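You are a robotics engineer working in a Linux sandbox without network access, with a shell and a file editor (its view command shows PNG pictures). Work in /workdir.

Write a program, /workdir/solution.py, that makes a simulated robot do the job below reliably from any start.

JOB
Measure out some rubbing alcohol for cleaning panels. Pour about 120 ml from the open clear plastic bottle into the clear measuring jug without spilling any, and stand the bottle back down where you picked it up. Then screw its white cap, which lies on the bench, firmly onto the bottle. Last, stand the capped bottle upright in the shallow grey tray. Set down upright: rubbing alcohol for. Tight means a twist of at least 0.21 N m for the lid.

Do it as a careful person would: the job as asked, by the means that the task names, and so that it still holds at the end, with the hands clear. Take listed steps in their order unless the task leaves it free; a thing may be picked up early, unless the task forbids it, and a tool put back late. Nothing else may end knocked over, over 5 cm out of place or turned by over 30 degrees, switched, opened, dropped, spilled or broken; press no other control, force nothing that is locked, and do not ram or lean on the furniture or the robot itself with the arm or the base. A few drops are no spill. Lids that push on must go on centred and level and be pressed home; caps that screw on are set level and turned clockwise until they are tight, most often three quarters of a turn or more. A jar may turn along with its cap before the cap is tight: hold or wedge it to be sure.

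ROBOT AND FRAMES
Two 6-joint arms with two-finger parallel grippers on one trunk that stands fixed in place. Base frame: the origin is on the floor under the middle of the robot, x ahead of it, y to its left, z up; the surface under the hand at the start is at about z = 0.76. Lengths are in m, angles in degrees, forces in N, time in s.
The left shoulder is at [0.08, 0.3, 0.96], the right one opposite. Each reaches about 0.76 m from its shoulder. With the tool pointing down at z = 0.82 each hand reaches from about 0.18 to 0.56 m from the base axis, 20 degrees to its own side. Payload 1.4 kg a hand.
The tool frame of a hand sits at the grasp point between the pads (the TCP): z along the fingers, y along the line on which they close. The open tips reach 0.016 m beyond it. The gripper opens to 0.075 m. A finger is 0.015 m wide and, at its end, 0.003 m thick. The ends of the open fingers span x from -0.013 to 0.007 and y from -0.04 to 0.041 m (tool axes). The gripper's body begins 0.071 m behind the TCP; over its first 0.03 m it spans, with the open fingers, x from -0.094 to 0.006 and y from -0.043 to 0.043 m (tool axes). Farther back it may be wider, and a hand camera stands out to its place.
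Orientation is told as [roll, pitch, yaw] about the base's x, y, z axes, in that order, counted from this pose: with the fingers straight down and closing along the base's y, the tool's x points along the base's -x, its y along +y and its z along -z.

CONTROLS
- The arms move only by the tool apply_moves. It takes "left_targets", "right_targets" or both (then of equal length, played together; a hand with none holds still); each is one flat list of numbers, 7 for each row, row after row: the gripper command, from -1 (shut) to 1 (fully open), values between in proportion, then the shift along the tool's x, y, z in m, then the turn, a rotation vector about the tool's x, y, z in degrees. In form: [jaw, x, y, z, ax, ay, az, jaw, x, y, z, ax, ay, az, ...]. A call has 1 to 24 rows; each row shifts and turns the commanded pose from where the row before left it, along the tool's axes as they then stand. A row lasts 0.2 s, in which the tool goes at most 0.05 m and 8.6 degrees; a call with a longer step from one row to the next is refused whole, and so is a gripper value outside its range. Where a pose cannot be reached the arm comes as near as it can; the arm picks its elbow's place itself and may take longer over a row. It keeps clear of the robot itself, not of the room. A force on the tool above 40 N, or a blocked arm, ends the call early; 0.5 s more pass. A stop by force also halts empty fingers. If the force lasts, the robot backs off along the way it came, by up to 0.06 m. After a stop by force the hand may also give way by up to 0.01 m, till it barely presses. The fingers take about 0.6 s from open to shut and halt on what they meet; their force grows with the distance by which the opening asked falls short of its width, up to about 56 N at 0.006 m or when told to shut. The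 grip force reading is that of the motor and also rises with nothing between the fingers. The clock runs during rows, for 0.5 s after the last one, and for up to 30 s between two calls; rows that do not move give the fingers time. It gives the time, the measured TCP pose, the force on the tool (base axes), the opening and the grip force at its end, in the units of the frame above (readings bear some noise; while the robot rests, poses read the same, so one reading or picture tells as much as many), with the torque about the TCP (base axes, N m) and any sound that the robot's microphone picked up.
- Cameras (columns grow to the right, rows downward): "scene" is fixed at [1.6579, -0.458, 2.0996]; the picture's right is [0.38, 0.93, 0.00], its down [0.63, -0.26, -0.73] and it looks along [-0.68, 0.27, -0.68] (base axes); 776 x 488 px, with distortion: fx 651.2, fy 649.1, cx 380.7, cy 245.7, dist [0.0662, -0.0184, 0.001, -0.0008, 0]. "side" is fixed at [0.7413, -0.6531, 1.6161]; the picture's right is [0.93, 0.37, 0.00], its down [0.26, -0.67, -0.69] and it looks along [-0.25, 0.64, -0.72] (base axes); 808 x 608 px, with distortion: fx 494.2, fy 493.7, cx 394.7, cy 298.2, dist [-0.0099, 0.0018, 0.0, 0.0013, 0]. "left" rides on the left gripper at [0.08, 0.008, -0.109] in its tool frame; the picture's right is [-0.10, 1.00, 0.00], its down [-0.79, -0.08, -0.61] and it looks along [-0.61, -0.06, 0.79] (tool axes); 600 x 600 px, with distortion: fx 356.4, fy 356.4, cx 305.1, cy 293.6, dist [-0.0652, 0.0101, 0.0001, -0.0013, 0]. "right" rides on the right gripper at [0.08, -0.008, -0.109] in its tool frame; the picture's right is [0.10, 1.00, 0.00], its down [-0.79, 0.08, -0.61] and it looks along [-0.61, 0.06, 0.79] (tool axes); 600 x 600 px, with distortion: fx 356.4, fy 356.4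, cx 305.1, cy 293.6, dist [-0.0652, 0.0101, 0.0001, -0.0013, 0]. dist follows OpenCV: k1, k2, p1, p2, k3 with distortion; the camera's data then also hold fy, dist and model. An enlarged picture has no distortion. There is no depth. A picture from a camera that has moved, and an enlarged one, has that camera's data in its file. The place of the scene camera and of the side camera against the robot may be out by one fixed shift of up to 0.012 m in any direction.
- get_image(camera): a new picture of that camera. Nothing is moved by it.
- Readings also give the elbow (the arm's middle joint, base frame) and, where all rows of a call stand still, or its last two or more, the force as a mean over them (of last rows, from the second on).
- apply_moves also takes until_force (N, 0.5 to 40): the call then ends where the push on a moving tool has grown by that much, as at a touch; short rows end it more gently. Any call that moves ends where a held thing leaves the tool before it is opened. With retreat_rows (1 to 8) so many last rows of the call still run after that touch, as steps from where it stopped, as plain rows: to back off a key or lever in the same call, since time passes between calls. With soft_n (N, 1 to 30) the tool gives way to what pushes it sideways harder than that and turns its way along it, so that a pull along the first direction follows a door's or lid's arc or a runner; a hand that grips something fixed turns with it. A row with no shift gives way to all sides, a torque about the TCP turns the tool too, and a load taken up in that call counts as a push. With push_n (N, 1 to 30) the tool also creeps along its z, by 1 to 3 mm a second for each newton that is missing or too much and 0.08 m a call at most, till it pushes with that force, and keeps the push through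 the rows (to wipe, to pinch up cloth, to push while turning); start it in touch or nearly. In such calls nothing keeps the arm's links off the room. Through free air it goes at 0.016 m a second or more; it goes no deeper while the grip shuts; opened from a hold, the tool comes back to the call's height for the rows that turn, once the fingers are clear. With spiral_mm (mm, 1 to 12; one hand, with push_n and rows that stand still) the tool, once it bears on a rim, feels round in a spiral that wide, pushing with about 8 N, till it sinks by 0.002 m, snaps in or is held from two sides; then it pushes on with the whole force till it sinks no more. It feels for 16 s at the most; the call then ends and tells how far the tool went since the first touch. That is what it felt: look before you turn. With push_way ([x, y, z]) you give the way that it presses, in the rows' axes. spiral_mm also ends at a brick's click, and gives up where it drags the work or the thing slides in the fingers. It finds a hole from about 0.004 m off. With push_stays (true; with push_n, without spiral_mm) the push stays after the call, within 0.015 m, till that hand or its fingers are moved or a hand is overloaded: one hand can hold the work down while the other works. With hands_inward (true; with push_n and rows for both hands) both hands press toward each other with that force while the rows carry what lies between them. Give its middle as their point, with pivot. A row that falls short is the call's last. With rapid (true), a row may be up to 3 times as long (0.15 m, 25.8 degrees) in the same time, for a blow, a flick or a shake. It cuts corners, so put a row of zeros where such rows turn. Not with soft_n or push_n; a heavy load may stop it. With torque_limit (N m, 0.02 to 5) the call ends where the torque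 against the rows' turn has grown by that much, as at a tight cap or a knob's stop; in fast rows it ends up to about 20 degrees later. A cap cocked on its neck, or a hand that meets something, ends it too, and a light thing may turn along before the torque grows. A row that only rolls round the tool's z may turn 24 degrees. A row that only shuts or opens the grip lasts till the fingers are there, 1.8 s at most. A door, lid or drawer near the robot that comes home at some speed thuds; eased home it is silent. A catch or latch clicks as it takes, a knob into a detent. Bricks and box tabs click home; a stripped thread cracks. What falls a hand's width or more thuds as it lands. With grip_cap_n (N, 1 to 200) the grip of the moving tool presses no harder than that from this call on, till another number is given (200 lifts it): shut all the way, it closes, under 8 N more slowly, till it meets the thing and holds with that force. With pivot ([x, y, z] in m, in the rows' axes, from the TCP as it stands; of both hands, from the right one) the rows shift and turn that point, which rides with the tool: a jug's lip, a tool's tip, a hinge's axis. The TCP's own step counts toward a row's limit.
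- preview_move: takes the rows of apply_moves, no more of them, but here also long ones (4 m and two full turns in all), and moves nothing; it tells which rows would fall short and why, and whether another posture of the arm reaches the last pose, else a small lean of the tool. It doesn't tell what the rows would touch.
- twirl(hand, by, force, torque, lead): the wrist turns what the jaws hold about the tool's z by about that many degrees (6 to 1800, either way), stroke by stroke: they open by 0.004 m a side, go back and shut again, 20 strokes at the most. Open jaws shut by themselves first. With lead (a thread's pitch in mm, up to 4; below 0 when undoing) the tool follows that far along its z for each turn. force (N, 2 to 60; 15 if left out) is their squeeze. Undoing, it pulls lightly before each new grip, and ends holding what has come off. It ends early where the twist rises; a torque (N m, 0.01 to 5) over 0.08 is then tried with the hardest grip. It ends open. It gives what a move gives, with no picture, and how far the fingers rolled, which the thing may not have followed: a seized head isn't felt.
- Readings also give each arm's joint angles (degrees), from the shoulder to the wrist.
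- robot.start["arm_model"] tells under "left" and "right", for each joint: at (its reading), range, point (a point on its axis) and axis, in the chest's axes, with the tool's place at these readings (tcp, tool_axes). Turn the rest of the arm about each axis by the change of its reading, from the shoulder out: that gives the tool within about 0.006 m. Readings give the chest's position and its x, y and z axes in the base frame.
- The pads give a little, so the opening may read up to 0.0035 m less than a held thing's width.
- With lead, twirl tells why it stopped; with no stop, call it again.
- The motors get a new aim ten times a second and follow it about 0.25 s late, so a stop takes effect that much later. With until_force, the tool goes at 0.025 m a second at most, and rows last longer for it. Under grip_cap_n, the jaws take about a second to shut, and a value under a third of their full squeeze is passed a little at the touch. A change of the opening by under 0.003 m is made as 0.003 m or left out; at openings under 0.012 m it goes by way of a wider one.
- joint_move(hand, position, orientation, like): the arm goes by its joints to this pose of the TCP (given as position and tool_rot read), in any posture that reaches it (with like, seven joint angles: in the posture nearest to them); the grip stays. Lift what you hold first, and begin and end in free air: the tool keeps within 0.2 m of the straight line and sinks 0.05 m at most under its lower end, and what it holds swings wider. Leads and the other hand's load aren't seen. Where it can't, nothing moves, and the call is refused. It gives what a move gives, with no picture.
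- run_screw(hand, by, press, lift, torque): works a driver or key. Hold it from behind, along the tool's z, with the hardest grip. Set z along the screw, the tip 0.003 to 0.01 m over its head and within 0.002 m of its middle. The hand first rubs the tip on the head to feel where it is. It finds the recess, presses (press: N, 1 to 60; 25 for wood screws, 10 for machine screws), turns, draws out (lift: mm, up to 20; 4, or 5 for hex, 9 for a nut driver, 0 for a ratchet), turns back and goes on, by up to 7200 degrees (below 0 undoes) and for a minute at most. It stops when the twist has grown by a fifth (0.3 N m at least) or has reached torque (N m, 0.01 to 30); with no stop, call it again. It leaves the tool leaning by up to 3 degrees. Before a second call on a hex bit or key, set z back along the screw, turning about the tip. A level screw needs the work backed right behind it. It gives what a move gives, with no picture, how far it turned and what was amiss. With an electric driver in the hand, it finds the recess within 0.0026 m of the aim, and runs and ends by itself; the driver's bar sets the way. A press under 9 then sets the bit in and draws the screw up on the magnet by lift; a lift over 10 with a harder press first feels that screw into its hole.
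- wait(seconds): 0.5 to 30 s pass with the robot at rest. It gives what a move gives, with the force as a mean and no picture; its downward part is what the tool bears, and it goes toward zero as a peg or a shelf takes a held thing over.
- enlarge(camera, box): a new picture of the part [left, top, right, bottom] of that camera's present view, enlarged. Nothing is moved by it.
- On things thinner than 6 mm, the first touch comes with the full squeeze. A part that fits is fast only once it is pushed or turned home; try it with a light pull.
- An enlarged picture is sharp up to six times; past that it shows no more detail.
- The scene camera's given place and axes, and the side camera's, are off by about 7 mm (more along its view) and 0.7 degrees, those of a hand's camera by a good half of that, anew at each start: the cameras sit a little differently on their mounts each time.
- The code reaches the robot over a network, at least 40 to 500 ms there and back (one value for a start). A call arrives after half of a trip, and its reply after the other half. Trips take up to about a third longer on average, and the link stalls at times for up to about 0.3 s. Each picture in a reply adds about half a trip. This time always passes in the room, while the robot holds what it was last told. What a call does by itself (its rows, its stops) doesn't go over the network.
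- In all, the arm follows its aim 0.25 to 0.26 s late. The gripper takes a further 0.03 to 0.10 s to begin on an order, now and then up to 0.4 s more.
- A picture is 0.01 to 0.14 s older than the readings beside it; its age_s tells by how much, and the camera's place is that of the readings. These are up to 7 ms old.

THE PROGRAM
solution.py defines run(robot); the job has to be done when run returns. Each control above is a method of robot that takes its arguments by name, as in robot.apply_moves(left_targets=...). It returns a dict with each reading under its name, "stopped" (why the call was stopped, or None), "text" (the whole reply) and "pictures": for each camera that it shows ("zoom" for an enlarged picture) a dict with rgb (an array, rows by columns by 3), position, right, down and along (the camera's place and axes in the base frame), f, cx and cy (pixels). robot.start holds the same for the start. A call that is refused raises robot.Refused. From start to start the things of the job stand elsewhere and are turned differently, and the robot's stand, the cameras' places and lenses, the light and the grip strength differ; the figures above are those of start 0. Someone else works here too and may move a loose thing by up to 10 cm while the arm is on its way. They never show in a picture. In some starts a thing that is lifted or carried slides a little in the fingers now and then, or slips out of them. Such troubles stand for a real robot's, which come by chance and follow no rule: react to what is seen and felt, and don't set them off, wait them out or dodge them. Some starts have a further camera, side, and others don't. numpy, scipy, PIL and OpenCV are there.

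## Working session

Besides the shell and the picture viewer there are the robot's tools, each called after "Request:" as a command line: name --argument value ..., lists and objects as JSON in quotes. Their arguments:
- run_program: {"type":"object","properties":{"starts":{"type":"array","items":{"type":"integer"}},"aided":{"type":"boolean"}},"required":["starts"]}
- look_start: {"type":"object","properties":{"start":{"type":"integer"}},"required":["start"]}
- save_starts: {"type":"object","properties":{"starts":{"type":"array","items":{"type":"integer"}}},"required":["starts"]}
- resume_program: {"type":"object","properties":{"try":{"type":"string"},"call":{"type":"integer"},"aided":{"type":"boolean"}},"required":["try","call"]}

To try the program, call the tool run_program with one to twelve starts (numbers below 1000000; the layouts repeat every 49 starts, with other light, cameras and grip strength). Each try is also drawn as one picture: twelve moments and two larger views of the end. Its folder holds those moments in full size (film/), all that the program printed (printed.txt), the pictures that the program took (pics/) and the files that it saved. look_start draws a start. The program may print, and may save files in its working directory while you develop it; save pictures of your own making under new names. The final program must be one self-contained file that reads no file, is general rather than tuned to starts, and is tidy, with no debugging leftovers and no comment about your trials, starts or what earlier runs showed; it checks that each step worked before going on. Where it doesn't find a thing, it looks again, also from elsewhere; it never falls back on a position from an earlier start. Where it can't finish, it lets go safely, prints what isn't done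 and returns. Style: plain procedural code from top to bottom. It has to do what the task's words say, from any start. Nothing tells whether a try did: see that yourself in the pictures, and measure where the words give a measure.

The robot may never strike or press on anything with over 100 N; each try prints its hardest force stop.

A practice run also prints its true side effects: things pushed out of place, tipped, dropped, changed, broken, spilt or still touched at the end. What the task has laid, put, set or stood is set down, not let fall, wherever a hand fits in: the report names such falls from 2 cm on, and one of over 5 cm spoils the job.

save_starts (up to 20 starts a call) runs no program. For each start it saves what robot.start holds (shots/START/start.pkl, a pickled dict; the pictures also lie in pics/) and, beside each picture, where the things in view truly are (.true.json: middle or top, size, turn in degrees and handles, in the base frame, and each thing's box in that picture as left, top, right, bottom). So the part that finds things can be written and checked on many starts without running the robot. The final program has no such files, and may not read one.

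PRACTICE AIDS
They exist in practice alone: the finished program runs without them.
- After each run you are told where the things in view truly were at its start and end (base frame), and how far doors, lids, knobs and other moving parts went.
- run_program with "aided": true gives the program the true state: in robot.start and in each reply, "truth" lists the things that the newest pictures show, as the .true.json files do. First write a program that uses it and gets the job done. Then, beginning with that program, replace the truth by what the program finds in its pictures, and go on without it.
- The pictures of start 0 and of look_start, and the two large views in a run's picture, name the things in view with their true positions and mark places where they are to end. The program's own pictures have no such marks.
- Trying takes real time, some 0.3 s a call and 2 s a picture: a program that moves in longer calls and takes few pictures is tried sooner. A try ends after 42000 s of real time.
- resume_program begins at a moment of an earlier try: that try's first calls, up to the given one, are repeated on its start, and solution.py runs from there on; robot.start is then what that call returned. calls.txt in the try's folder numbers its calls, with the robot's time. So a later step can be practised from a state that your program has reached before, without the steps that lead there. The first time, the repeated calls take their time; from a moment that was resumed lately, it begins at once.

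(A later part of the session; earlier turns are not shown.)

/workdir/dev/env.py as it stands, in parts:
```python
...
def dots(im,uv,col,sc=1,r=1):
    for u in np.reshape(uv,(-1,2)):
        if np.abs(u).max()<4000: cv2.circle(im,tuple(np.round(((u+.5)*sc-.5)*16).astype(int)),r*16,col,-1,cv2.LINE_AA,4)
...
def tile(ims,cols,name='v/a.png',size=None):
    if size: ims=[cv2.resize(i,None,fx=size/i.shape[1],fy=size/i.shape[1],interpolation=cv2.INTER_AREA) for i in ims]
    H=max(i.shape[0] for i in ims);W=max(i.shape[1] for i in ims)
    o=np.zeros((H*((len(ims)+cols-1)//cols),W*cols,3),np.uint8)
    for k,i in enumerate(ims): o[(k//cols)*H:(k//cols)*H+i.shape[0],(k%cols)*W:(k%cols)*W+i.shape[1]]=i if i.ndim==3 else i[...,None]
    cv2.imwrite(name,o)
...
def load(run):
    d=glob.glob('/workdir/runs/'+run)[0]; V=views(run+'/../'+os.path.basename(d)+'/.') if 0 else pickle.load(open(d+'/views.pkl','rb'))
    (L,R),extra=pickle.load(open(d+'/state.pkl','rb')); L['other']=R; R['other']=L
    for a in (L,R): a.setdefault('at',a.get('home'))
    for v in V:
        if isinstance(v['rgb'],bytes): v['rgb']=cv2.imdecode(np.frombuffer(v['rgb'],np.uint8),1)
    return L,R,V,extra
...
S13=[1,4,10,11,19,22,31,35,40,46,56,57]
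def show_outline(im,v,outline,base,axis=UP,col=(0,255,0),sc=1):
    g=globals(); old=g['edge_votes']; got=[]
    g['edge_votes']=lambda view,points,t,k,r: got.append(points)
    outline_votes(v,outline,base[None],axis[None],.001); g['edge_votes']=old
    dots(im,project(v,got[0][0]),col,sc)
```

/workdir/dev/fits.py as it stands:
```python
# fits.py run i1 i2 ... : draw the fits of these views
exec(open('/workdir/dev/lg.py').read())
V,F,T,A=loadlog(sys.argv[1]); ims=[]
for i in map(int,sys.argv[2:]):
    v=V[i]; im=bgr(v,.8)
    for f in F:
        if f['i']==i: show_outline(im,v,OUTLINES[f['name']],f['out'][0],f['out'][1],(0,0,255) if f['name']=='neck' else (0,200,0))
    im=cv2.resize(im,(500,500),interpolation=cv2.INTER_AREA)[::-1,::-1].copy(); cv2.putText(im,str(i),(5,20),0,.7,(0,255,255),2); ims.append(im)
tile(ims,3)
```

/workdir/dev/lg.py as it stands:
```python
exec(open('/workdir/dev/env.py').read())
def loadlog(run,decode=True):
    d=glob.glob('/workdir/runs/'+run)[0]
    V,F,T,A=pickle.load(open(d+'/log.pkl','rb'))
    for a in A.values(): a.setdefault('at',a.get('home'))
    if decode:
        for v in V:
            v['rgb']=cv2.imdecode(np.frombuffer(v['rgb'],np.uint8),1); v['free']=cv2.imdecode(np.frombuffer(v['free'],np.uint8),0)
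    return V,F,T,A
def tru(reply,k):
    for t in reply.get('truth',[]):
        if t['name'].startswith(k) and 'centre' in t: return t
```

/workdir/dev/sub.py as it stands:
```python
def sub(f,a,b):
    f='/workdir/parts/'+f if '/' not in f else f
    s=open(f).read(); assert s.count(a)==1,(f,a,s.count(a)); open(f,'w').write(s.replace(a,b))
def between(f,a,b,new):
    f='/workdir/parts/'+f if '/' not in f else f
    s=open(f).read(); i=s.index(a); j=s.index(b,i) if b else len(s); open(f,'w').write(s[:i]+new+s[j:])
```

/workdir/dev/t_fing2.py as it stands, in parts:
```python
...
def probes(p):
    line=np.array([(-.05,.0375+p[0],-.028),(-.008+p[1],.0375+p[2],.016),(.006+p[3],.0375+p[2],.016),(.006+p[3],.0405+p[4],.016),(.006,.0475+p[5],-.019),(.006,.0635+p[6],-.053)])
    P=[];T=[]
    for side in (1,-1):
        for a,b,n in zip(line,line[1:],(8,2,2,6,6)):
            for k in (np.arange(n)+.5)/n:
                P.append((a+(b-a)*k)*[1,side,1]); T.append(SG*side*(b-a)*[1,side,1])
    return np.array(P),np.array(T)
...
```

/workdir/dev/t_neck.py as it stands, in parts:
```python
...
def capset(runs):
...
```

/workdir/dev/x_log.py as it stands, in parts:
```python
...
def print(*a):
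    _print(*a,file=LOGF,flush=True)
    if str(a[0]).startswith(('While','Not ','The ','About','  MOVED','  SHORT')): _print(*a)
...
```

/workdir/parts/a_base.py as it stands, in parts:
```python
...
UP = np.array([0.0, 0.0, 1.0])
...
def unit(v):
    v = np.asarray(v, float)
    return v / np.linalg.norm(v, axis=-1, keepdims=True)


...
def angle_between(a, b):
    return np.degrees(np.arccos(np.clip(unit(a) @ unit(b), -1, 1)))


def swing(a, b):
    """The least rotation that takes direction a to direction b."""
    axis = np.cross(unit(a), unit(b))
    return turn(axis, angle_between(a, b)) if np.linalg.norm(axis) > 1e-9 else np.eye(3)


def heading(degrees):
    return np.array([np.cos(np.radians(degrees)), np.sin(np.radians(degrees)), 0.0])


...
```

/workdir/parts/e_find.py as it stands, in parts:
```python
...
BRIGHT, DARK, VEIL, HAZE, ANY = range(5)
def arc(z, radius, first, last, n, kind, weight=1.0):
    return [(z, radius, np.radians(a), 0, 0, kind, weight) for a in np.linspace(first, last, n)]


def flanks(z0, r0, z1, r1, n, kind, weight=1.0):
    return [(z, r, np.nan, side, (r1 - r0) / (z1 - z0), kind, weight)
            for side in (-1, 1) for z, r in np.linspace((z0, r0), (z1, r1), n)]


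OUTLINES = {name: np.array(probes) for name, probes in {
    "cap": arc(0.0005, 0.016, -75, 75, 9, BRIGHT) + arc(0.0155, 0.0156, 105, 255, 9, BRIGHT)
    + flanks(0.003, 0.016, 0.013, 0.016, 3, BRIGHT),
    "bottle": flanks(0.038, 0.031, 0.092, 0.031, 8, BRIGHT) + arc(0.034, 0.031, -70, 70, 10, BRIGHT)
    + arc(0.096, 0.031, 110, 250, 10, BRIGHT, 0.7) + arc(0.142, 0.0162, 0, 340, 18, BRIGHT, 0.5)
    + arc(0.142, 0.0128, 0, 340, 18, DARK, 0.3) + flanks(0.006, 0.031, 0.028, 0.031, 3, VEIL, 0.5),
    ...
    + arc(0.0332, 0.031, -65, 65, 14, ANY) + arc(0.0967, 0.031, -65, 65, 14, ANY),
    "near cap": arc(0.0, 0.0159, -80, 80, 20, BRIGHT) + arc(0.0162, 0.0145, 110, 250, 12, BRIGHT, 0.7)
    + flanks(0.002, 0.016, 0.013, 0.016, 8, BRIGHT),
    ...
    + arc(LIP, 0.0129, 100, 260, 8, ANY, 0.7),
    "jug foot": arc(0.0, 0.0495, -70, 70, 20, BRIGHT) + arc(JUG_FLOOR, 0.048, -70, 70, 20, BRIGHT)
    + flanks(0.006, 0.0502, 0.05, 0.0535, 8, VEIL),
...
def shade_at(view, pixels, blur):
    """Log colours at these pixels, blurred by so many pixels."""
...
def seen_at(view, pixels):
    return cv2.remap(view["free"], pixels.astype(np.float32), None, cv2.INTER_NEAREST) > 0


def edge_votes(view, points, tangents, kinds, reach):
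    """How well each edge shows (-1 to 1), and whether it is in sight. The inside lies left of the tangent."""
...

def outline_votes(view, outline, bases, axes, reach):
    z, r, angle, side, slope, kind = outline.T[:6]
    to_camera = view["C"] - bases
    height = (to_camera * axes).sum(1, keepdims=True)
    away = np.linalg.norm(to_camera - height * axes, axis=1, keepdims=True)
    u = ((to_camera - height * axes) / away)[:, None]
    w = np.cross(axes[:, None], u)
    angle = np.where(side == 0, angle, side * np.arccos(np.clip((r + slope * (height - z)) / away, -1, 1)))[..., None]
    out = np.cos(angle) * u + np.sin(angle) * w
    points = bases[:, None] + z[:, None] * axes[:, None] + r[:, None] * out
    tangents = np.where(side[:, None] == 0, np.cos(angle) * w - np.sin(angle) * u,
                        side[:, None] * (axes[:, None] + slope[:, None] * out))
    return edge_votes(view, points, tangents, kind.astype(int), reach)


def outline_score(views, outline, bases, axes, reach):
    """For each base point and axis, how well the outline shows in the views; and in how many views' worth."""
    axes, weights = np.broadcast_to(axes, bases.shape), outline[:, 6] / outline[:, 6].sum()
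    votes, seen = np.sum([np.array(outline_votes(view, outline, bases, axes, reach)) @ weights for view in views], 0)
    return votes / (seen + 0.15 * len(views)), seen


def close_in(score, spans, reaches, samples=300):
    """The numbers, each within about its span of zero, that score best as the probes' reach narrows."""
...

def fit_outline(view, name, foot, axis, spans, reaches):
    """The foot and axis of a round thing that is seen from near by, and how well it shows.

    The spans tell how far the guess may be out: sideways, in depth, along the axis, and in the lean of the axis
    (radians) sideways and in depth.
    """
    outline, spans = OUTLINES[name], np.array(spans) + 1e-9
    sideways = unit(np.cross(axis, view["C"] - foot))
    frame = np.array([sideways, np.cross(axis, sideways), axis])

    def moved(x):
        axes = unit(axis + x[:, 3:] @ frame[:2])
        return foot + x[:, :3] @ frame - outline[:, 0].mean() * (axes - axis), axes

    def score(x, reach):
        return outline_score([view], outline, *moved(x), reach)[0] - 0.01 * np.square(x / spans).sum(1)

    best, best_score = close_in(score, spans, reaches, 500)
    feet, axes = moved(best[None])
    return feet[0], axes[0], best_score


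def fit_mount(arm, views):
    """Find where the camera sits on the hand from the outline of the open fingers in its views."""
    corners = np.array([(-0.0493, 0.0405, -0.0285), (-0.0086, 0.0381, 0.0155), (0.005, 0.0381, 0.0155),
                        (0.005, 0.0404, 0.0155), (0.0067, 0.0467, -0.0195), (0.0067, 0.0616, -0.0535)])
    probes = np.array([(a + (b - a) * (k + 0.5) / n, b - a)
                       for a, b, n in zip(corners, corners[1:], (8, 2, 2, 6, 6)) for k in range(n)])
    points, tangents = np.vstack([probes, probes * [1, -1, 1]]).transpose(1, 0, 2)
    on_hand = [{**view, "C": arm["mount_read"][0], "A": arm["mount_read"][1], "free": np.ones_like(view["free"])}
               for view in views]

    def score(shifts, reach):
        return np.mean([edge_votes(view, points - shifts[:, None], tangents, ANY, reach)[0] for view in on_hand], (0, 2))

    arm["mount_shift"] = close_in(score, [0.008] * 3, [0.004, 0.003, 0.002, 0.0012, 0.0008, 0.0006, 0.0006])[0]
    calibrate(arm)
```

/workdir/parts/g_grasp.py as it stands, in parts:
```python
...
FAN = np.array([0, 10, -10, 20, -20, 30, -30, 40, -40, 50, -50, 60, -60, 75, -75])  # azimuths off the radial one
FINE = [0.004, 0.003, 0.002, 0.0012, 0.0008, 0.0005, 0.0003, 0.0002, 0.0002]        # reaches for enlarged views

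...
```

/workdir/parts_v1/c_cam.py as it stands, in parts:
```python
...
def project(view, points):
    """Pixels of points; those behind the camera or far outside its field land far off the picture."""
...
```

View /workdir/v/a.png

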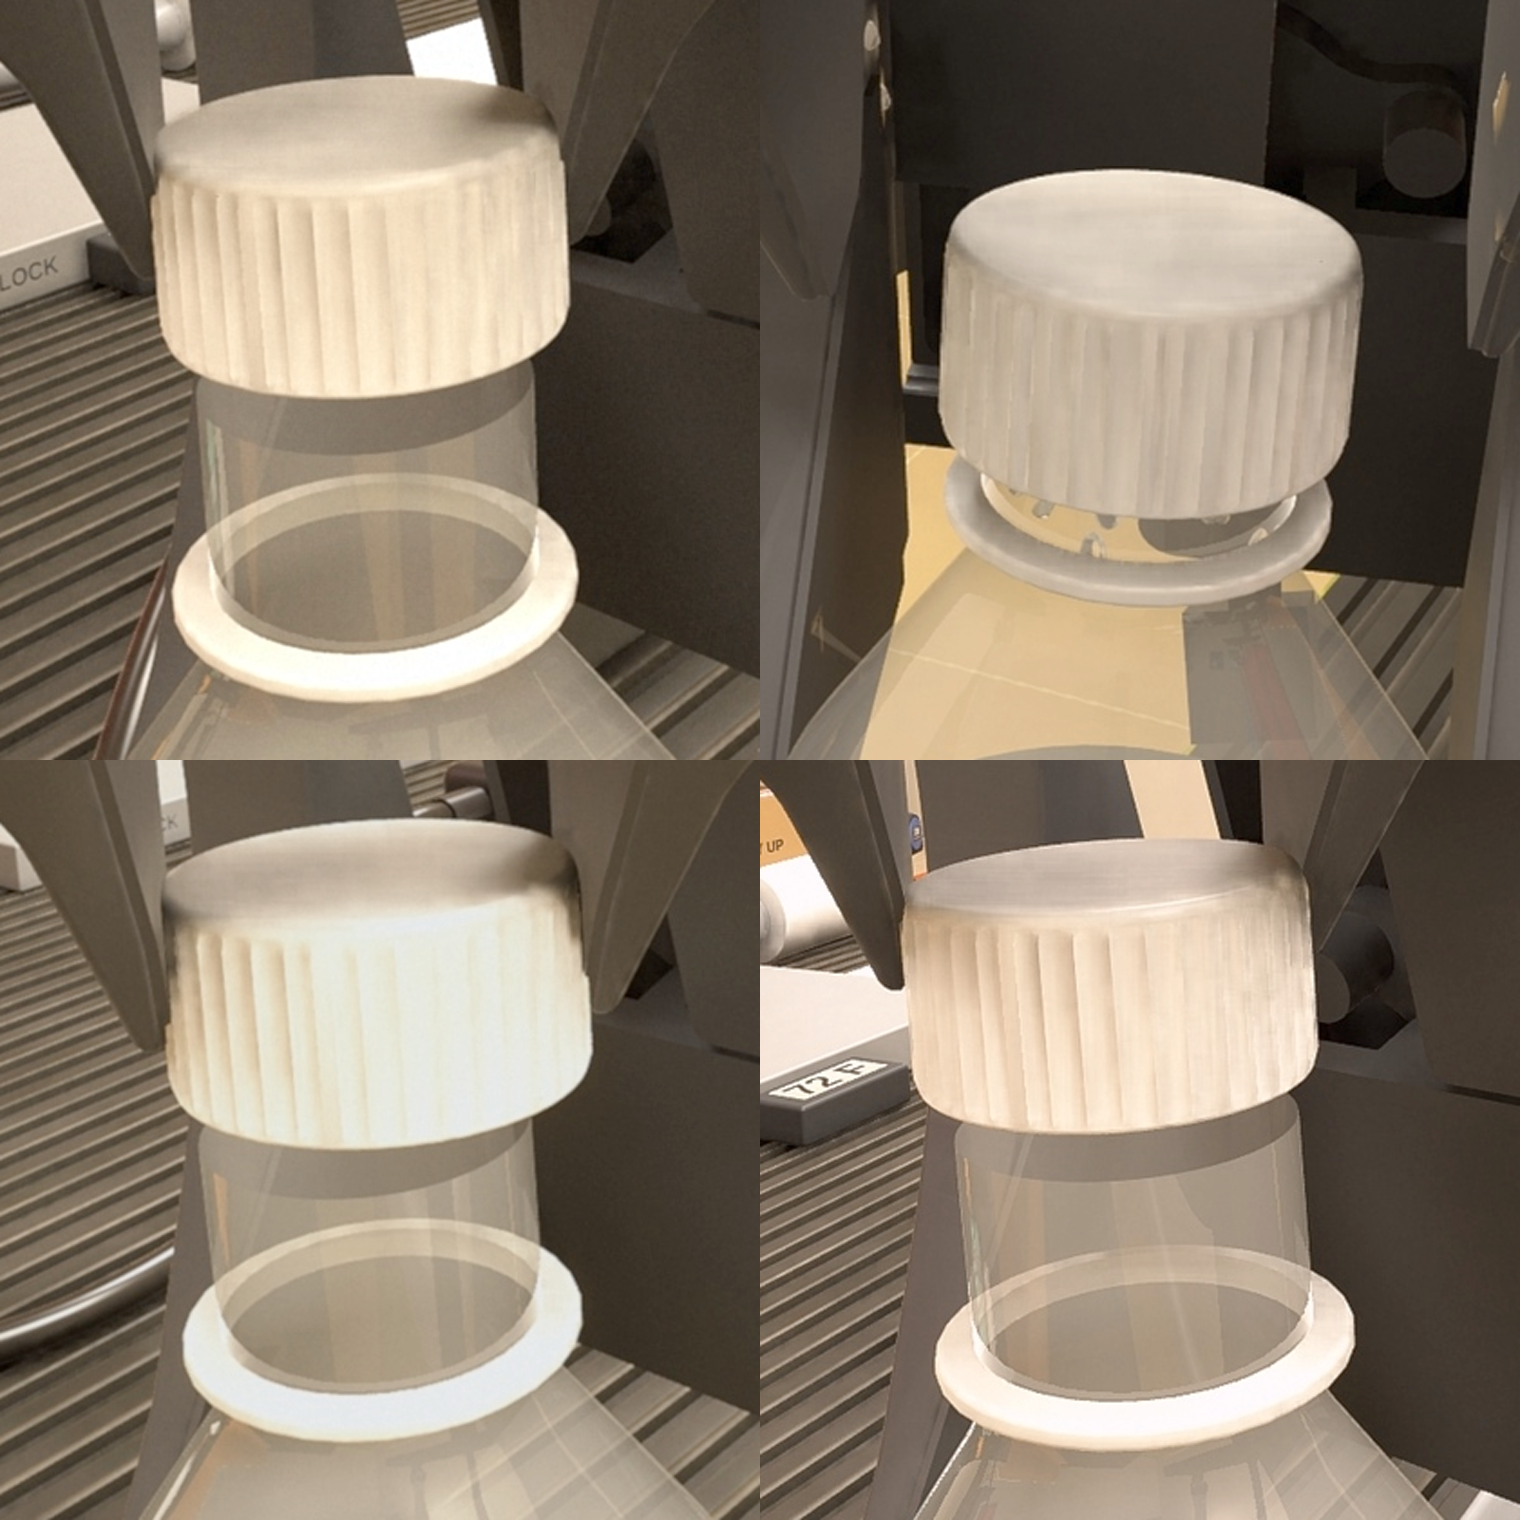

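```bash
cd /workdir && cp -r parts parts_v2 && python3 - <<'P'
exec(open('dev/sub.py').read())
between('e_find.py','def outline_votes(','def outline_score(','''def outline_edges(view, outline, bases, axes):
    """For each base point and axis, the points and tangents of an outline's probes."""
    z, r, angle, side, slope = outline.T[:5]
    to_camera = view["C"] - bases
    height = (to_camera * axes).sum(1, keepdims=True)
    away = np.linalg.norm(to_camera - height * axes, axis=1, keepdims=True)
    u = ((to_camera - height * axes) / away)[:, None]
    w = np.cross(axes[:, None], u)
    angle = np.where(side == 0, angle, side * np.arccos(np.clip((r + slope * (height - z)) / away, -1, 1)))[..., None]
    out = np.cos(angle) * u + np.sin(angle) * w
    points = bases[:, None] + z[:, None] * axes[:, None] + r[:, None] * out
    tangents = np.where(side[:, None] == 0, np.cos(angle) * w - np.sin(angle) * u,
                        side[:, None] * (axes[:, None] + slope[:, None] * out))
    return points, tangents


''')
sub('e_find.py','''    votes, seen = np.sum([np.array(outline_votes(view, outline, bases, axes, reach)) @ weights for view in views], 0)
''','''    votes, seen = np.sum([np.array(edge_votes(view, *outline_edges(view, outline, bases, axes), outline[:, 5].astype(int), reach))
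                          @ weights for view in views], 0)
''')
between('/workdir/dev/env.py','def show_outline',None,'''def show_outline(im,v,outline,base,axis=UP,col=(0,255,0),sc=1):
    dots(im,project(v,outline_edges(v,outline,base[None],axis[None])[0][0]),col,sc)
''')
P
cat > v/t3.py <<'P'
exec(open('/workdir/dev/lg.py').read())
cv2.setNumThreads(1)
S=pickle.load(open('v/capset.pkl','rb'))
S=[s for s in S if abs(np.array(s[3]['truth']['lid']['centre'])-s[3]['truth']['rub']['centre']-[0,0,.09]).max()<.03]
def nearest_edges(view,points,tangents,reach):
    inward=unit(np.cross(view['C']-points,tangents))
    steps=np.linspace(-reach,reach,41)
    pixels=project(view,points+steps[:,None,None]*inward)
    col=cv2.remap(view.setdefault('f32',cv2.GaussianBlur(view['rgb'].astype(np.float32),(0,0),BL)),pixels.astype(np.float32),None,cv2.INTER_CUBIC)
    slopes=np.linalg.norm(np.gradient(col,axis=0),axis=-1)/np.linalg.norm(pixels[1]-pixels[0],axis=-1)
    best=(slopes*np.exp(-.5*(steps/reach)**2)[:,None]).argmax(0); st=slopes.max(0)
    w=st/(st+10)*(best>0)*(best<40)*seen_at(view,pixels[20:21])[0]
    return points+steps[best,None]*inward,inward,w
BL=1.0
def polish(view,outline,foot,axis,spans,reaches=(.0015,.001,.0006,.0004)):
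    spans=np.array(spans)+1e-9; sideways=unit(np.cross(axis,view['C']-foot)); frame=np.array([sideways,np.cross(axis,sideways),axis])
    def moved(x):
        axes=unit(axis+x[:,3:]@frame[:2]); return foot+x[:,:3]@frame-outline[:,0].mean()*(axes-axis),axes
    x=np.zeros(5)
    for reach in reaches:
        P,Tn=outline_edges(view,outline,*moved(x[None]*spans)); E,N,w=nearest_edges(view,P[0],Tn[0],reach)
        f=lambda x:np.r_[((outline_edges(view,outline,*moved(x[None]*spans))[0][0]-E)*N).sum(1)*w*outline[:,6]/(reach/4),x*.3]
        x=least_squares(f,x,loss='cauchy',max_nfev=8).x
    ft,ax=moved(x[None]*spans); return ft[0],ax[0],(E,N,w)
def mk(p):
    cap=np.array(arc(p[0],p[1],-80,80,24,BRIGHT)+arc(p[2],p[3],110,250,16,BRIGHT)+flanks(.002,.016,.008,.016,6,BRIGHT))
    neck=np.array(arc(p[4],p[5],-70,70,20,ANY)+arc(p[6],p[7],75,105,7,ANY)+arc(p[6],p[7],-105,-75,7,ANY)+arc(p[8],p[9],110,250,18,ANY,.7)+flanks(.147,p[10],.156,p[10],5,ANY,.7)+arc(p[11],p[12],-60,60,12,ANY,.5))
    return cap,neck
def both(s,cap,neck):
    run,ft,nk,v=s; v['free'][:]=1
    f,a,e1=polish(v,cap,*ft['out'][:2],[.006,.006,.006,.04,.08])
    rims=np.array([.0165*heading(q)+z*UP for q in range(0,360,15) for z in (-.0003,.016)])
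    cv2.fillConvexPoly(v['free'],cv2.convexHull(project(v,f+rims@swing(UP,a).T).astype(np.int32)),0)
    b,u,e2=polish(v,neck,*nk['out'][:2],[.008,.008,.006,.02,.02])
    T=v['truth']; rel=np.array(T['lid']['centre'])-T['rub']['centre']; d=unit((f-v['C'])*[1,1,0])
    e=f+.008*a-(b+.15*u-.071*nk['axis'])-rel
    return dict(f=f,a=a,e1=e1,b=b,u=u,e2=e2,err=np.array([e@np.cross(UP,d),e@d,e[2]])*1000,on=rel[2]<.08,lean=angle_between(a,nk['axis']),tl=T['lid']['tilt'])
if __name__=='__main__':
    S=[s for s in S if s[2]['out'][2]>.15 and not(s[2]['spans'][0]<.001 and s[3]['truth']['lid']['centre'][2]-s[3]['truth']['rub']['centre'][2]>.08)]
    p=np.array([0,.0159,.016,.0145,.1402,.0158,.141,.016,.1418,.0158,.0129,.1415,.0124])
    for it in range(3):
        cap,neck=mk(p); R=[both(s,cap,neck) for s in S]
        E=np.array([r['err'] for r in R]); on=np.array([r['on'] for r in R])
        print(it,'off',E[~on].mean(0).round(2),E[~on].std(0).round(2),abs(E[~on]).max(0).round(1),'on',E[on].mean(0).round(2),E[on].std(0).round(2),flush=True)
        # shape update with the poses eliminated
        H=np.zeros((13,13)); g=np.zeros(13); rs=[[],[]]
        for s,r in zip(S,R):
            v=s[3]
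            for k,(ft,ax,(Ee,N,w),ax0) in enumerate(((r['f'],r['a'],r['e1'],None),(r['b'],r['u'],r['e2'],s[2]['axis']))):
                def res(y):
                    o=mk(p+y[:13])[k]; a=unit(ax+np.r_[y[16:18],0]*10)
                    return ((outline_edges(v,o,(ft+y[13:16]-o[:,0].mean()*(a-ax))[None],a[None])[0][0]-Ee)*N).sum(1)
                r0=res(np.zeros(18)); J=np.array([(res(1e-5*e)-r0)/1e-5 for e in np.eye(18)]).T
                W=w**2/(1+(r0/1e-4)**2); A=J.T@(J*W[:,None]); b=J.T@(W*r0); rs[k].append(np.where(w>.3,r0,np.nan))
                if k: A[16,16]+=.003;A[17,17]+=.003
                K=A[:13,13:]@np.linalg.inv(A[13:,13:]+1e-6*np.eye(5)); H+=A[:13,:13]-K@A[13:,:13]; g+=b[:13]-K@b[13:]
        pri=np.full(13,1.);pri[[0,6,7]]=1e4
        p=p-np.linalg.solve(H+np.diag(pri),g); print((p*1000).round(2))
    for k in (0,1): print((np.nanmedian(rs[k],0)*1e5).round()); print((np.nanmedian(abs(np.array(rs[k])),0)*1e5).round())
    for s,r in zip(S,R): print(s[0][-3:],s[1]['i'],int(r['on']),r['err'].round(1),'%.1f'%r['lean'],r['tl'],end=' | ')
P
time python3 v/t3.py
```

```text
0 off [-0.46 -2.44  0.8 ] [0.94 2.69 1.18] [ 2.1 18.7  6.6] on [ 0.61 -3.25  1.5 ] [0.56 1.04 0.94]
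[  0.    15.77  15.86  14.68 140.12  15.83 141.    16.   141.63  15.77  12.93 141.74  12.62]
1 off [-0.46 -2.93  0.9 ] [0.93 2.79 1.22] [ 2.1 19.9  7. ] on [ 0.31 -0.76  0.15] [0.82 3.84 2.06]
[  0.    15.73  15.76  14.8  140.11  15.86 141.    16.   141.49  15.79  12.95 141.86  12.75]
2 off [-0.47 -3.36  1.1 ] [0.93 3.04 1.57] [ 2.1 19.7  8.1] on [ 0.31 -0.95  0.19] [0.83 4.06 2.24]
[  0.    15.72  15.67  14.91 140.13  15.89 141.    16.   141.39  15.84  12.97 141.92  12.81]
[ 1. -1. -2.  0.  0.  1. -2. -2. -1.  2.  1.  2.  1.  2.  2.  1. -1. -1.  0. -0. -1. -2. -3.  0.  4.  2.  0. -1. -3.  0. -0. -0. -0. -1.  0. -0. -1.  0. -1.  2.  3. -0.  0.  1. -1. -2.  4.  3.  1.
  0. -4. -4.]
[2. 2. 3. 3. 2. 3. 4. 3. 3. 4. 4. 3. 3. 3. 3. 3. 3. 2. 3. 2. 3. 3. 4. 3. 5. 4. 3. 4. 4. 4. 4. 3. 3. 3. 4. 3. 3. 3. 3. 6. 4. 3. 4. 5. 4. 8. 4. 3. 4. 3. 5. 6.]
[  4.   3.   6.   0.  -0.   1.   1.   1.   2.   1.   1.  -0.  -0.   0.  -2.  -3.  -3.  -4.  -3.  -2.   2.  -5.  -6.  -3.  -1.   4.   6.   6.   1.  -0.  -2.  -4.  -1.   7.   1.   2.  -2.  -1.  -1.
   0.  -0.   2.  -0.   2.  -0.  -0.   0.  -3.  -5.  -6.  -3.  -1.  -7.  -7.  -8. -14. -15.  10.  14.  19.  20.  25.   1.   0.   1.  -0.  -0.  -4.  -2.  -2.  -4.  -3.  -1.  -1.]
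[ 7.  5.  6.  4.  4.  4.  4.  4.  4.  3.  3.  2.  3.  3.  3.  4.  5.  5.  4.  2.  4.  5.  6.  3.  3.  4.  6.  6.  3.  4.  3.  4.  3.  7.  3.  4.  3.  4.  3.  3.  4.  4.  4.  4.  3.  3.  3.  4.  5.
  6.  4.  4.  8.  8. 10. 14. 15. 10. 14. 19. 20. 25.  4.  4.  4.  4.  4.  5.  4.  3.  4.  4.  4.  3.]
109 40 0 [-0.9 -3.   1. ] 0.8 1 | 109 41 0 [-0.8 -3.4  0.3] 0.5 1 | 116 39 0 [ 0.3 -5.2  2.9] 0.7 1 | 116 40 0 [-0.1 -5.3  2.7] 0.5 1 | 116 41 0 [ 0.1 -5.9  3. ] 0.4 0 | 116 42 0 [-0.2 -5.2  2.3] 0.4 0 | 116 43 0 [-0.4 -5.3  2.7] 0.4 0 | 116 44 1 [ 1.1 -2.8  0.5] 0.2 0 | 116 45 1 [ 0.9 -4.8  2.1] 0.4 0 | 116 47 1 [ 0.8 -4.1  2.5] 0.7 1 | 116 50 1 [-0.3  6.3 -3.7] 1.1 1 | 116 51 1 [-1.   0.6 -0.5] 0.9 1 | 105 25 0 [ 0.2 -2.6  0.8] 3.4 4 | 105 26 0 [ 0.1 -2.6  1.1] 0.5 1 | 105 27 0 [ 0.3 -2.8  1.3] 0.6 0 | 105 28 0 [ 0.1 -2.2  0.7] 0.8 1 | 105 29 0 [ -0.6 -12.2   8.1] 0.5 1 | 109 37 0 [-2.  -3.5  0.9] 8.1 9 | 109 38 0 [-1.1 -3.   0.8] 1.2 2 | 109 39 0 [-1.4 -3.8  1. ] 0.7 1 | 109 40 0 [-1.3 -3.8  1.1] 1.2 2 | 109 42 0 [-1.7 -2.6  0.1] 2.0 3 | 109 43 0 [-1.9 -3.2  0.2] 1.8 2 | 109 44 0 [-1.2 -3.3  0.5] 1.4 2 | 109 45 0 [ -1.9 -19.7   6.8] 1.3 2 | 109 56 0 [-1.4 -4.   1.7] 5.1 6 | 109 57 0 [-2.1 -3.5  0.9] 1.0 1 | 109 58 0 [-1.9 -3.   0.8] 1.1 1 | 109 59 0 [-1.9 -3.   0.4] 1.7 2 | 109 60 0 [-1.4 -2.5  0.4] 1.6 2 | 113 49 0 [-0.8 -3.1  1. ] 0.5 0 | 113 50 0 [-1.2 -2.2  0.7] 0.7 1 | 113 51 0 [-0.8 -3.4 -0.2] 0.8 0 | 113 52 0 [-1.5 -2.9  0.5] 0.6 0 | 113 53 0 [-0.5 -2.7  0.4] 1.4 1 | 117 39 0 [ 0.4 -1.9  0.7] 0.6 0 | 117 40 0 [ 0.9 -1.3  0.1] 1.7 2 | 117 41 0 [ 0.2 -1.2  0.7] 0.9 1 | 117 42 0 [ 0.1 -0.7  0.1] 0.5 1 | 117 43 0 [ 0.3 -1.3  0.1] 0.5 0 | 117 45 0 [ 0.7 -1.3  0.1] 0.6 0 | 117 46 0 [ 0.3 -1.5  0.7] 0.9 1 | 117 47 0 [ 0.5 -2.5 -0.6] 0.9 0 | 117 48 0 [ 1.  -1.5  1. ] 1.1 1 |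 117 49 0 [-0.8 -1.5  0.6] 1.9 2 | 117 51 0 [ 0.6 -2.1  0.8] 4.0 4 | 117 52 0 [ 1.1 -1.8  0.3] 1.2 0 | 117 53 0 [ 1.2 -1.6 -0. ] 1.0 1 | 117 55 0 [ 0.  -1.9  0.2] 1.6 2 | 117 56 0 [ 0.1 -1.9  0.7] 0.6 1 | 117 57 0 [-0.2 -1.9 -0.2] 0.9 0 | 
real	0m12.883s
user	0m12.733s
sys	0m0.207s
```

```bash
cd /workdir && cat > v/t4.py <<'P'
__name__='x'
exec(open('/workdir/v/t3.py').read())
p=np.array([0,15.77,15.86,14.68,140.12,15.83,141,16,141.63,15.77,12.93,141.74,12.62])/1000
cap,neck=mk(p); ims=[]
for run,i in (('022_start117',43),('019_start116',41),('022_start109',43),('019_start116',45)):
    s=[s for s in S if s[0]==run and s[1]['i']==i][0]; v=s[3]; r=both(s,cap,neck)
    im=cv2.resize(bgr(v,.8),None,fx=2,fy=2,interpolation=cv2.INTER_CUBIC)
    show_outline(im,v,cap,r['f'],r['a'],(0,200,0),2); show_outline(im,v,neck,r['b'],r['u'],(0,0,255),2)
    print(r['err'],np.linalg.norm(r['f']-v['C']),angle_between(r['u'],s[2]['axis']),s[2]['axis'],r['u'],v['truth']['rub'],v['truth']['lid']['size'])
    im=im[::-1,::-1]; n=len(im)
    ims.append(im[int(n*.2):int(n*.86),int(n*.2):int(n*.8)])
tile(ims,2)
P
python3 v/t4.py
```

```text
[ 0.3227 -1.1904  0.1113] 0.14211013623565893 0.314470211757554 [0.0006 0.0019 1.    ] [-0.0003  0.0073  1.    ] {'name': 'rubbing alcohol bottle', 'centre': [0.452, -0.107, 0.839], 'size': [0.062, 0.062, 0.158], 'yaw': -86.0, 'tilt': 1, 'foot_top_z': [0.76, 0.919]} [0.032, 0.032, 0.016]
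[ 0.0591 -5.4268  2.7846] 0.13960093128310594 0.8694591239262945 [0.0005 0.0002 1.    ] [ 0.009  -0.0124  0.9999] {'name': 'rubbing alcohol bottle', 'centre': [0.368, -0.097, 0.839], 'size': [0.062, 0.062, 0.158], 'yaw': 13.0, 'tilt': 0, 'foot_top_z': [0.76, 0.918]} [0.032, 0.032, 0.016]
[-1.8752 -2.9725  0.1392] 0.14509169961870405 1.8049306865006038 [-0.0006 -0.0017  1.    ] [0.0284 0.0107 0.9995] {'name': 'rubbing alcohol bottle', 'centre': [0.527, 0.055, 0.839], 'size': [0.062, 0.062, 0.158], 'yaw': 57.0, 'tilt': 1, 'foot_top_z': [0.76, 0.919]} [0.032, 0.032, 0.016]
[ 0.9905 -4.3712  1.9129] 0.13832196501357963 0.8899133571753964 [-0.001  -0.0005  1.    ] [ 0.0127 -0.0079  0.9999] {'name': 'rubbing alcohol bottle', 'centre': [0.368, -0.097, 0.839], 'size': [0.062, 0.062, 0.158], 'yaw': 14.0, 'tilt': 0, 'foot_top_z': [0.76, 0.919]} [0.032, 0.032, 0.016]
```

View /workdir/v/a.png

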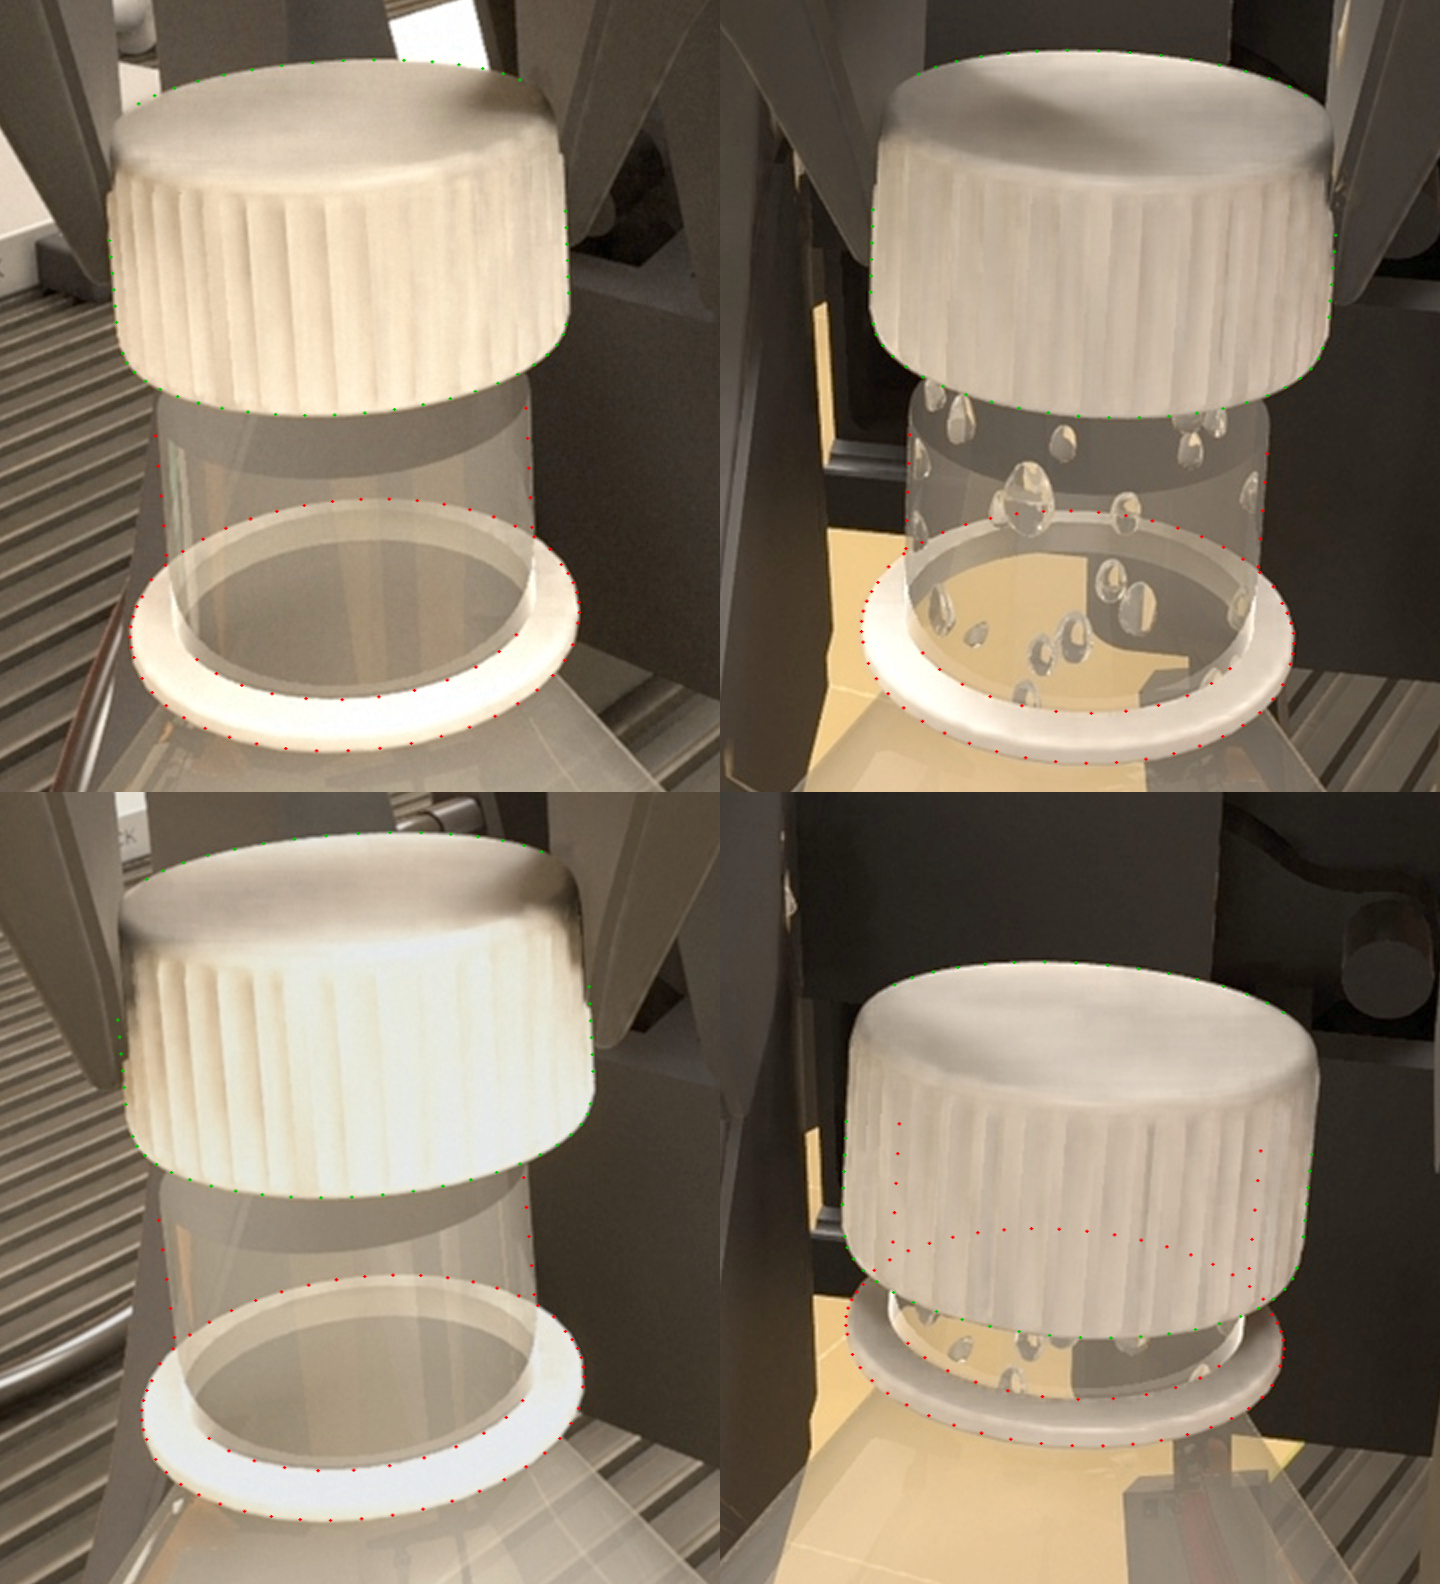

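```bash
cd /workdir && python3 - <<'P'
exec(open('dev/sub.py').read())
between('e_find.py','    "near cap":','    "jug foot"','''    "near cap": arc(0.0, 0.0161, -80, 80, 24, BRIGHT) + arc(0.0162, 0.015, 110, 250, 16, BRIGHT)
    + flanks(0.002, 0.01635, 0.008, 0.01635, 6, BRIGHT),
    "neck": arc(0.1401, 0.0158, -70, 70, 20, ANY) + arc(0.141, 0.016, 75, 105, 7, ANY) + arc(0.141, 0.016, 255, 285, 7, ANY)
    + arc(0.1416, 0.0158, 110, 250, 18, ANY, 0.7) + arc(0.1417, 0.0126, -60, 60, 12, ANY, 0.5)
    + flanks(0.147, 0.013, 0.156, 0.013, 5, ANY, 0.7),
''')
between('e_find.py','def fit_outline(','def fit_mount(','''def nearest_edges(view, points, tangents, reach):
    """The picture's strongest edges within reach of these probes: their places, normals and weights."""
    normals, steps = unit(np.cross(view["C"] - points, tangents)), np.linspace(-reach, reach, 41)
    pixels = project(view, points + steps[:, None, None] * normals)
    slopes = np.linalg.norm(np.gradient(np.exp(shade_at(view, pixels, 0.85)), axis=0), axis=-1)
    slopes /= np.linalg.norm(pixels[1] - pixels[0], axis=-1) + 1e-9
    best = (slopes * np.exp(-0.5 * (steps / reach) ** 2)[:, None]).argmax(0)
    weights = slopes.max(0) / (slopes.max(0) + 10) * (best % 40 > 0) * seen_at(view, pixels).all(0)
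    return points + steps[best, None] * normals, normals, weights


def fit_outline(view, name, foot, axis, spans, reaches):
    """The foot and axis of a round thing that is seen from near by, and how well it shows.

    The spans tell how far the guess may be out: sideways, in depth, along the axis, and in the lean of the axis
    (radians) sideways and in depth. Each rough fit is drawn onto the nearest edges, and the best one is kept.
    """
    outline, spans = OUTLINES[name], np.array(spans) + 1e-9
    sideways = unit(np.cross(axis, view["C"] - foot))
    frame = np.array([sideways, np.cross(axis, sideways), axis])

    def moved(x):
        shifts = np.atleast_2d(x) * spans
        axes = unit(axis + shifts[:, 3:] @ frame[:2])
        return foot + shifts[:, :3] @ frame - outline[:, 0].mean() * (axes - axis), axes

    def score(x, reach):
        return outline_score([view], outline, *moved(x), reach)[0] - 0.01 * np.square(x).sum(-1)

    def probes(x):
        return [each[0] for each in outline_edges(view, outline, *moved(x))]

    def snapped(x):
        for reach in reaches[-1] * np.array([3, 2, 1.2, 0.8]):
            edges, normals, weights = nearest_edges(view, *probes(x), reach)
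            weights *= 4 * outline[:, 6] / reach
            x = least_squares(lambda x: np.r_[((probes(x)[0] - edges) * normals).sum(1) * weights, 0.5 * x],
                              x, loss="cauchy", max_nfev=6).x
        return x

    fits = [snapped(close_in(score, np.ones(5), reaches[skip:], 400)[0]) for skip in range(3)]
    scores = score(np.array(fits), 0.6 * reaches[-1])
    feet, axes = moved(fits[scores.argmax()])
    return feet[0], axes[0], scores.max()


''')
sub('g_grasp.py','FINE = [0.004, 0.003, 0.002, 0.0012, 0.0008, 0.0005, 0.0003, 0.0002, 0.0002]        # reaches for enlarged views','FINE = [0.004, 0.002, 0.0012, 0.001, 0.0008, 0.0006, 0.0005]    # reaches for enlarged views')
P
cat > dev/t_neck2.py <<'P'
exec(open('/workdir/dev/lg.py').read())
cv2.setNumThreads(1)
S=pickle.load(open('/workdir/v/capset.pkl','rb'))
def seecap(ft,nk,v,rnd):
    v['free'][:]=1; up=nk['axis']; T=v['truth']
    rel=np.array(T['lid']['centre'])-T['rub']['centre']
    f,a,cs=fit_outline(v,"near cap",ft['foot'],ft['axis'],[0.006,0.006,0.006,0.04,0.08],FINE)
    rims=np.array([.017*heading(q)+z*UP for q in range(0,360,15) for z in (-.0003,.016)])
    cv2.fillConvexPoly(v['free'],cv2.convexHull(project(v,f+rims@swing(UP,a).T).astype(np.int32)),0)
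    guess=f+.008*a-rel-.079*up+rnd.normal(size=3)*[.004,.004,.002] if abs(rel-[0,0,.09]).max()<.03 else v['pose'][0]*[1,1,0]+[0,0,.76]
    b,_,ns=fit_outline(v,"neck",guess,up,[.008,.008,.005,0,0],FINE)
    e=f+.008*a-(b+.079*up)-rel; d=unit((f-v['C'])*[1,1,0]); v.pop('shades',0)
    return rel[2]<.08,cs,ns,e@np.cross(UP,d)*1000,e@d*1000,e[2]*1000,angle_between(a,up),T['lid']['tilt']
rnd=np.random.default_rng(1); t0=time.time(); last=0
for run,ft,nk,v in S:
    r=seecap(ft,nk,v,rnd)
    if run!=last: print('\n'+run); last=run
    print(ft['i'],'%d %.2f %.2f (%.1f %.1f %.1f) %.1f/%d'%r,end=' | ')
print((time.time()-t0)/len(S))
P
python3 dev/t_neck2.py
```

```text
019_start109
40 0 0.62 0.64 (-0.7 -0.7 0.5) 0.8/1 | 41 0 0.59 0.63 (-0.6 -1.1 -0.3) 0.6/1 | 
019_start116
39 0 0.69 0.53 (0.3 -1.8 1.5) 0.5/1 | 40 0 0.65 0.51 (-0.1 -1.7 1.4) 0.4/1 | 41 0 0.64 0.54 (0.1 -2.2 1.5) 0.1/0 | 42 0 0.64 0.55 (-0.2 -1.3 0.7) 0.4/0 | 43 0 0.64 0.53 (-0.4 -1.7 1.3) 0.2/0 | 44 1 0.48 0.55 (0.9 -0.3 -0.4) 0.3/0 | 45 1 0.58 0.44 (0.8 -1.4 0.8) 0.2/0 | 46 1 0.55 0.46 (0.2 -1.5 0.9) 0.5/1 | 47 1 0.55 0.41 (0.7 -0.6 1.0) 0.6/1 | 48 1 0.56 0.37 (0.4 -4.1 0.4) 0.6/1 | 49 1 0.56 0.39 (0.4 -1.3 -0.1) 1.1/1 | 50 1 0.56 0.42 (0.6 -1.5 -0.2) 0.9/1 | 51 1 0.50 0.39 (-0.6 -2.5 0.5) 0.9/1 | 
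022_start105
25 0 0.61 0.56 (0.4 0.5 -0.4) 3.7/4 | 26 0 0.57 0.61 (0.2 0.8 -0.1) 0.6/1 | 27 0 0.55 0.60 (0.3 0.4 0.2) 0.3/0 | 28 0 0.56 0.59 (0.2 0.9 -0.3) 0.8/1 | 29 0 0.55 0.56 (-0.1 0.8 0.4) 0.5/1 | 30 0 0.58 0.56 (-0.2 -1.1 -0.2) 3.5/4 | 34 1 0.33 0.01 (-3.4 -72.1 134.8) 2.1/180 | 38 1 0.31 0.00 (-3.8 -72.2 134.7) 2.4/180 | 42 1 0.31 -0.05 (-6.4 -70.7 134.9) 2.5/180 | 46 1 0.33 0.06 (-6.3 -69.1 135.5) 1.8/180 | 50 1 0.31 0.03 (-5.5 -67.5 134.1) 1.9/180 | 54 1 0.33 -0.11 (-8.1 -69.5 135.5) 2.0/180 | 58 1 0.34 -0.05 (-6.9 -67.9 134.7) 2.3/180 | 
022_start109
37 0 0.54 0.63 (-1.7 -1.1 0.0) 8.3/9 | 38 0 0.55 0.60 (-0.8 -0.3 -0.0) 1.2/2 | 39 0 0.55 0.64 (-1.2 -1.1 0.2) 0.5/1 | 40 0 0.57 0.63 (-1.0 -1.4 0.5) 1.5/2 | 41 0 0.60 0.59 (-0.9 -0.9 0.4) 2.0/2 | 42 0 0.60 0.61 (-1.6 0.1 -0.7) 2.2/3 | 43 0 0.58 0.62 (-1.7 -0.8 -0.5) 1.8/2 | 44 0 0.59 0.64 (-1.1 -0.9 -0.2) 1.4/2 | 45 0 0.56 0.65 (-1.6 -0.3 -0.3) 1.3/2 | 56 0 0.54 0.62 (-1.1 -2.1 1.3) 5.4/6 | 57 0 0.57 0.61 (-1.9 -0.1 -0.4) 0.9/1 | 58 0 0.56 0.62 (-1.7 -0.6 0.1) 1.1/1 | 59 0 0.57 0.62 (-1.6 -0.8 -0.3) 2.0/2 | 60 0 0.57 0.59 (-1.2 -0.2 -0.3) 1.7/2 | 61 0 0.59 0.56 (-1.3 -0.8 0.5) 2.3/2 | 
022_start113
49 0 0.57 0.62 (-0.6 -0.7 0.6) 0.2/0 | 50 0 0.52 0.61 (-1.0 0.2 0.2) 0.6/1 | 51 0 0.50 0.59 (-0.7 -0.8 -0.7) 0.7/0 | 52 0 0.53 0.58 (-1.4 -0.3 -0.0) 0.4/0 | 53 0 0.52 0.59 (-0.3 -0.2 -0.0) 1.2/1 | 54 0 0.66 0.58 (-0.3 -0.1 -0.4) 0.3/1 | 64 1 0.36 -0.14 (42.0 -42.4 126.1) 2.3/115 | 68 1 0.37 -0.07 (43.6 -35.5 129.4) 2.2/115 | 
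022_start117
39 0 0.54 0.63 (0.5 1.5 -0.7) 0.2/0 | 40 0 0.48 0.63 (0.9 2.2 -1.4) 2.0/2 | 41 0 0.51 0.65 (0.2 2.1 -0.5) 1.0/1 | 42 0 0.53 0.63 (0.2 2.8 -1.0) 0.4/1 | 43 0 0.49 0.64 (0.4 2.1 -1.1) 0.4/0 | 44 0 0.65 0.63 (0.5 -2.1 0.7) 1.6/2 | 45 0 0.65 0.54 (0.8 2.1 -1.1) 0.5/0 | 46 0 0.55 0.64 (0.4 2.0 -0.5) 0.8/1 | 47 0 0.52 0.64 (0.5 0.8 -1.8) 0.6/0 | 48 0 0.48 0.64 (1.0 1.8 -0.2) 1.2/1 | 49 0 0.48 0.64 (-0.7 2.0 -0.8) 1.9/2 | 50 0 0.64 0.64 (1.7 -1.4 0.4) 2.0/3 | 51 0 0.62 0.62 (0.6 1.0 -0.5) 4.2/4 | 52 0 0.60 0.64 (1.0 1.3 -0.6) 1.0/0 | 53 0 0.55 0.65 (1.2 1.4 -1.0) 1.0/1 | 54 0 0.65 0.65 (1.3 -3.2 0.8) 2.4/3 | 55 0 0.59 0.59 (0.0 1.0 -0.8) 1.8/2 | 56 0 0.57 0.66 (0.1 1.0 -0.2) 0.7/1 | 57 0 0.56 0.65 (-0.2 1.1 -1.1) 0.8/0 | 58 0 0.64 0.63 (1.1 -3.1 1.1) 2.5/4 | 0.6414974608891447
```

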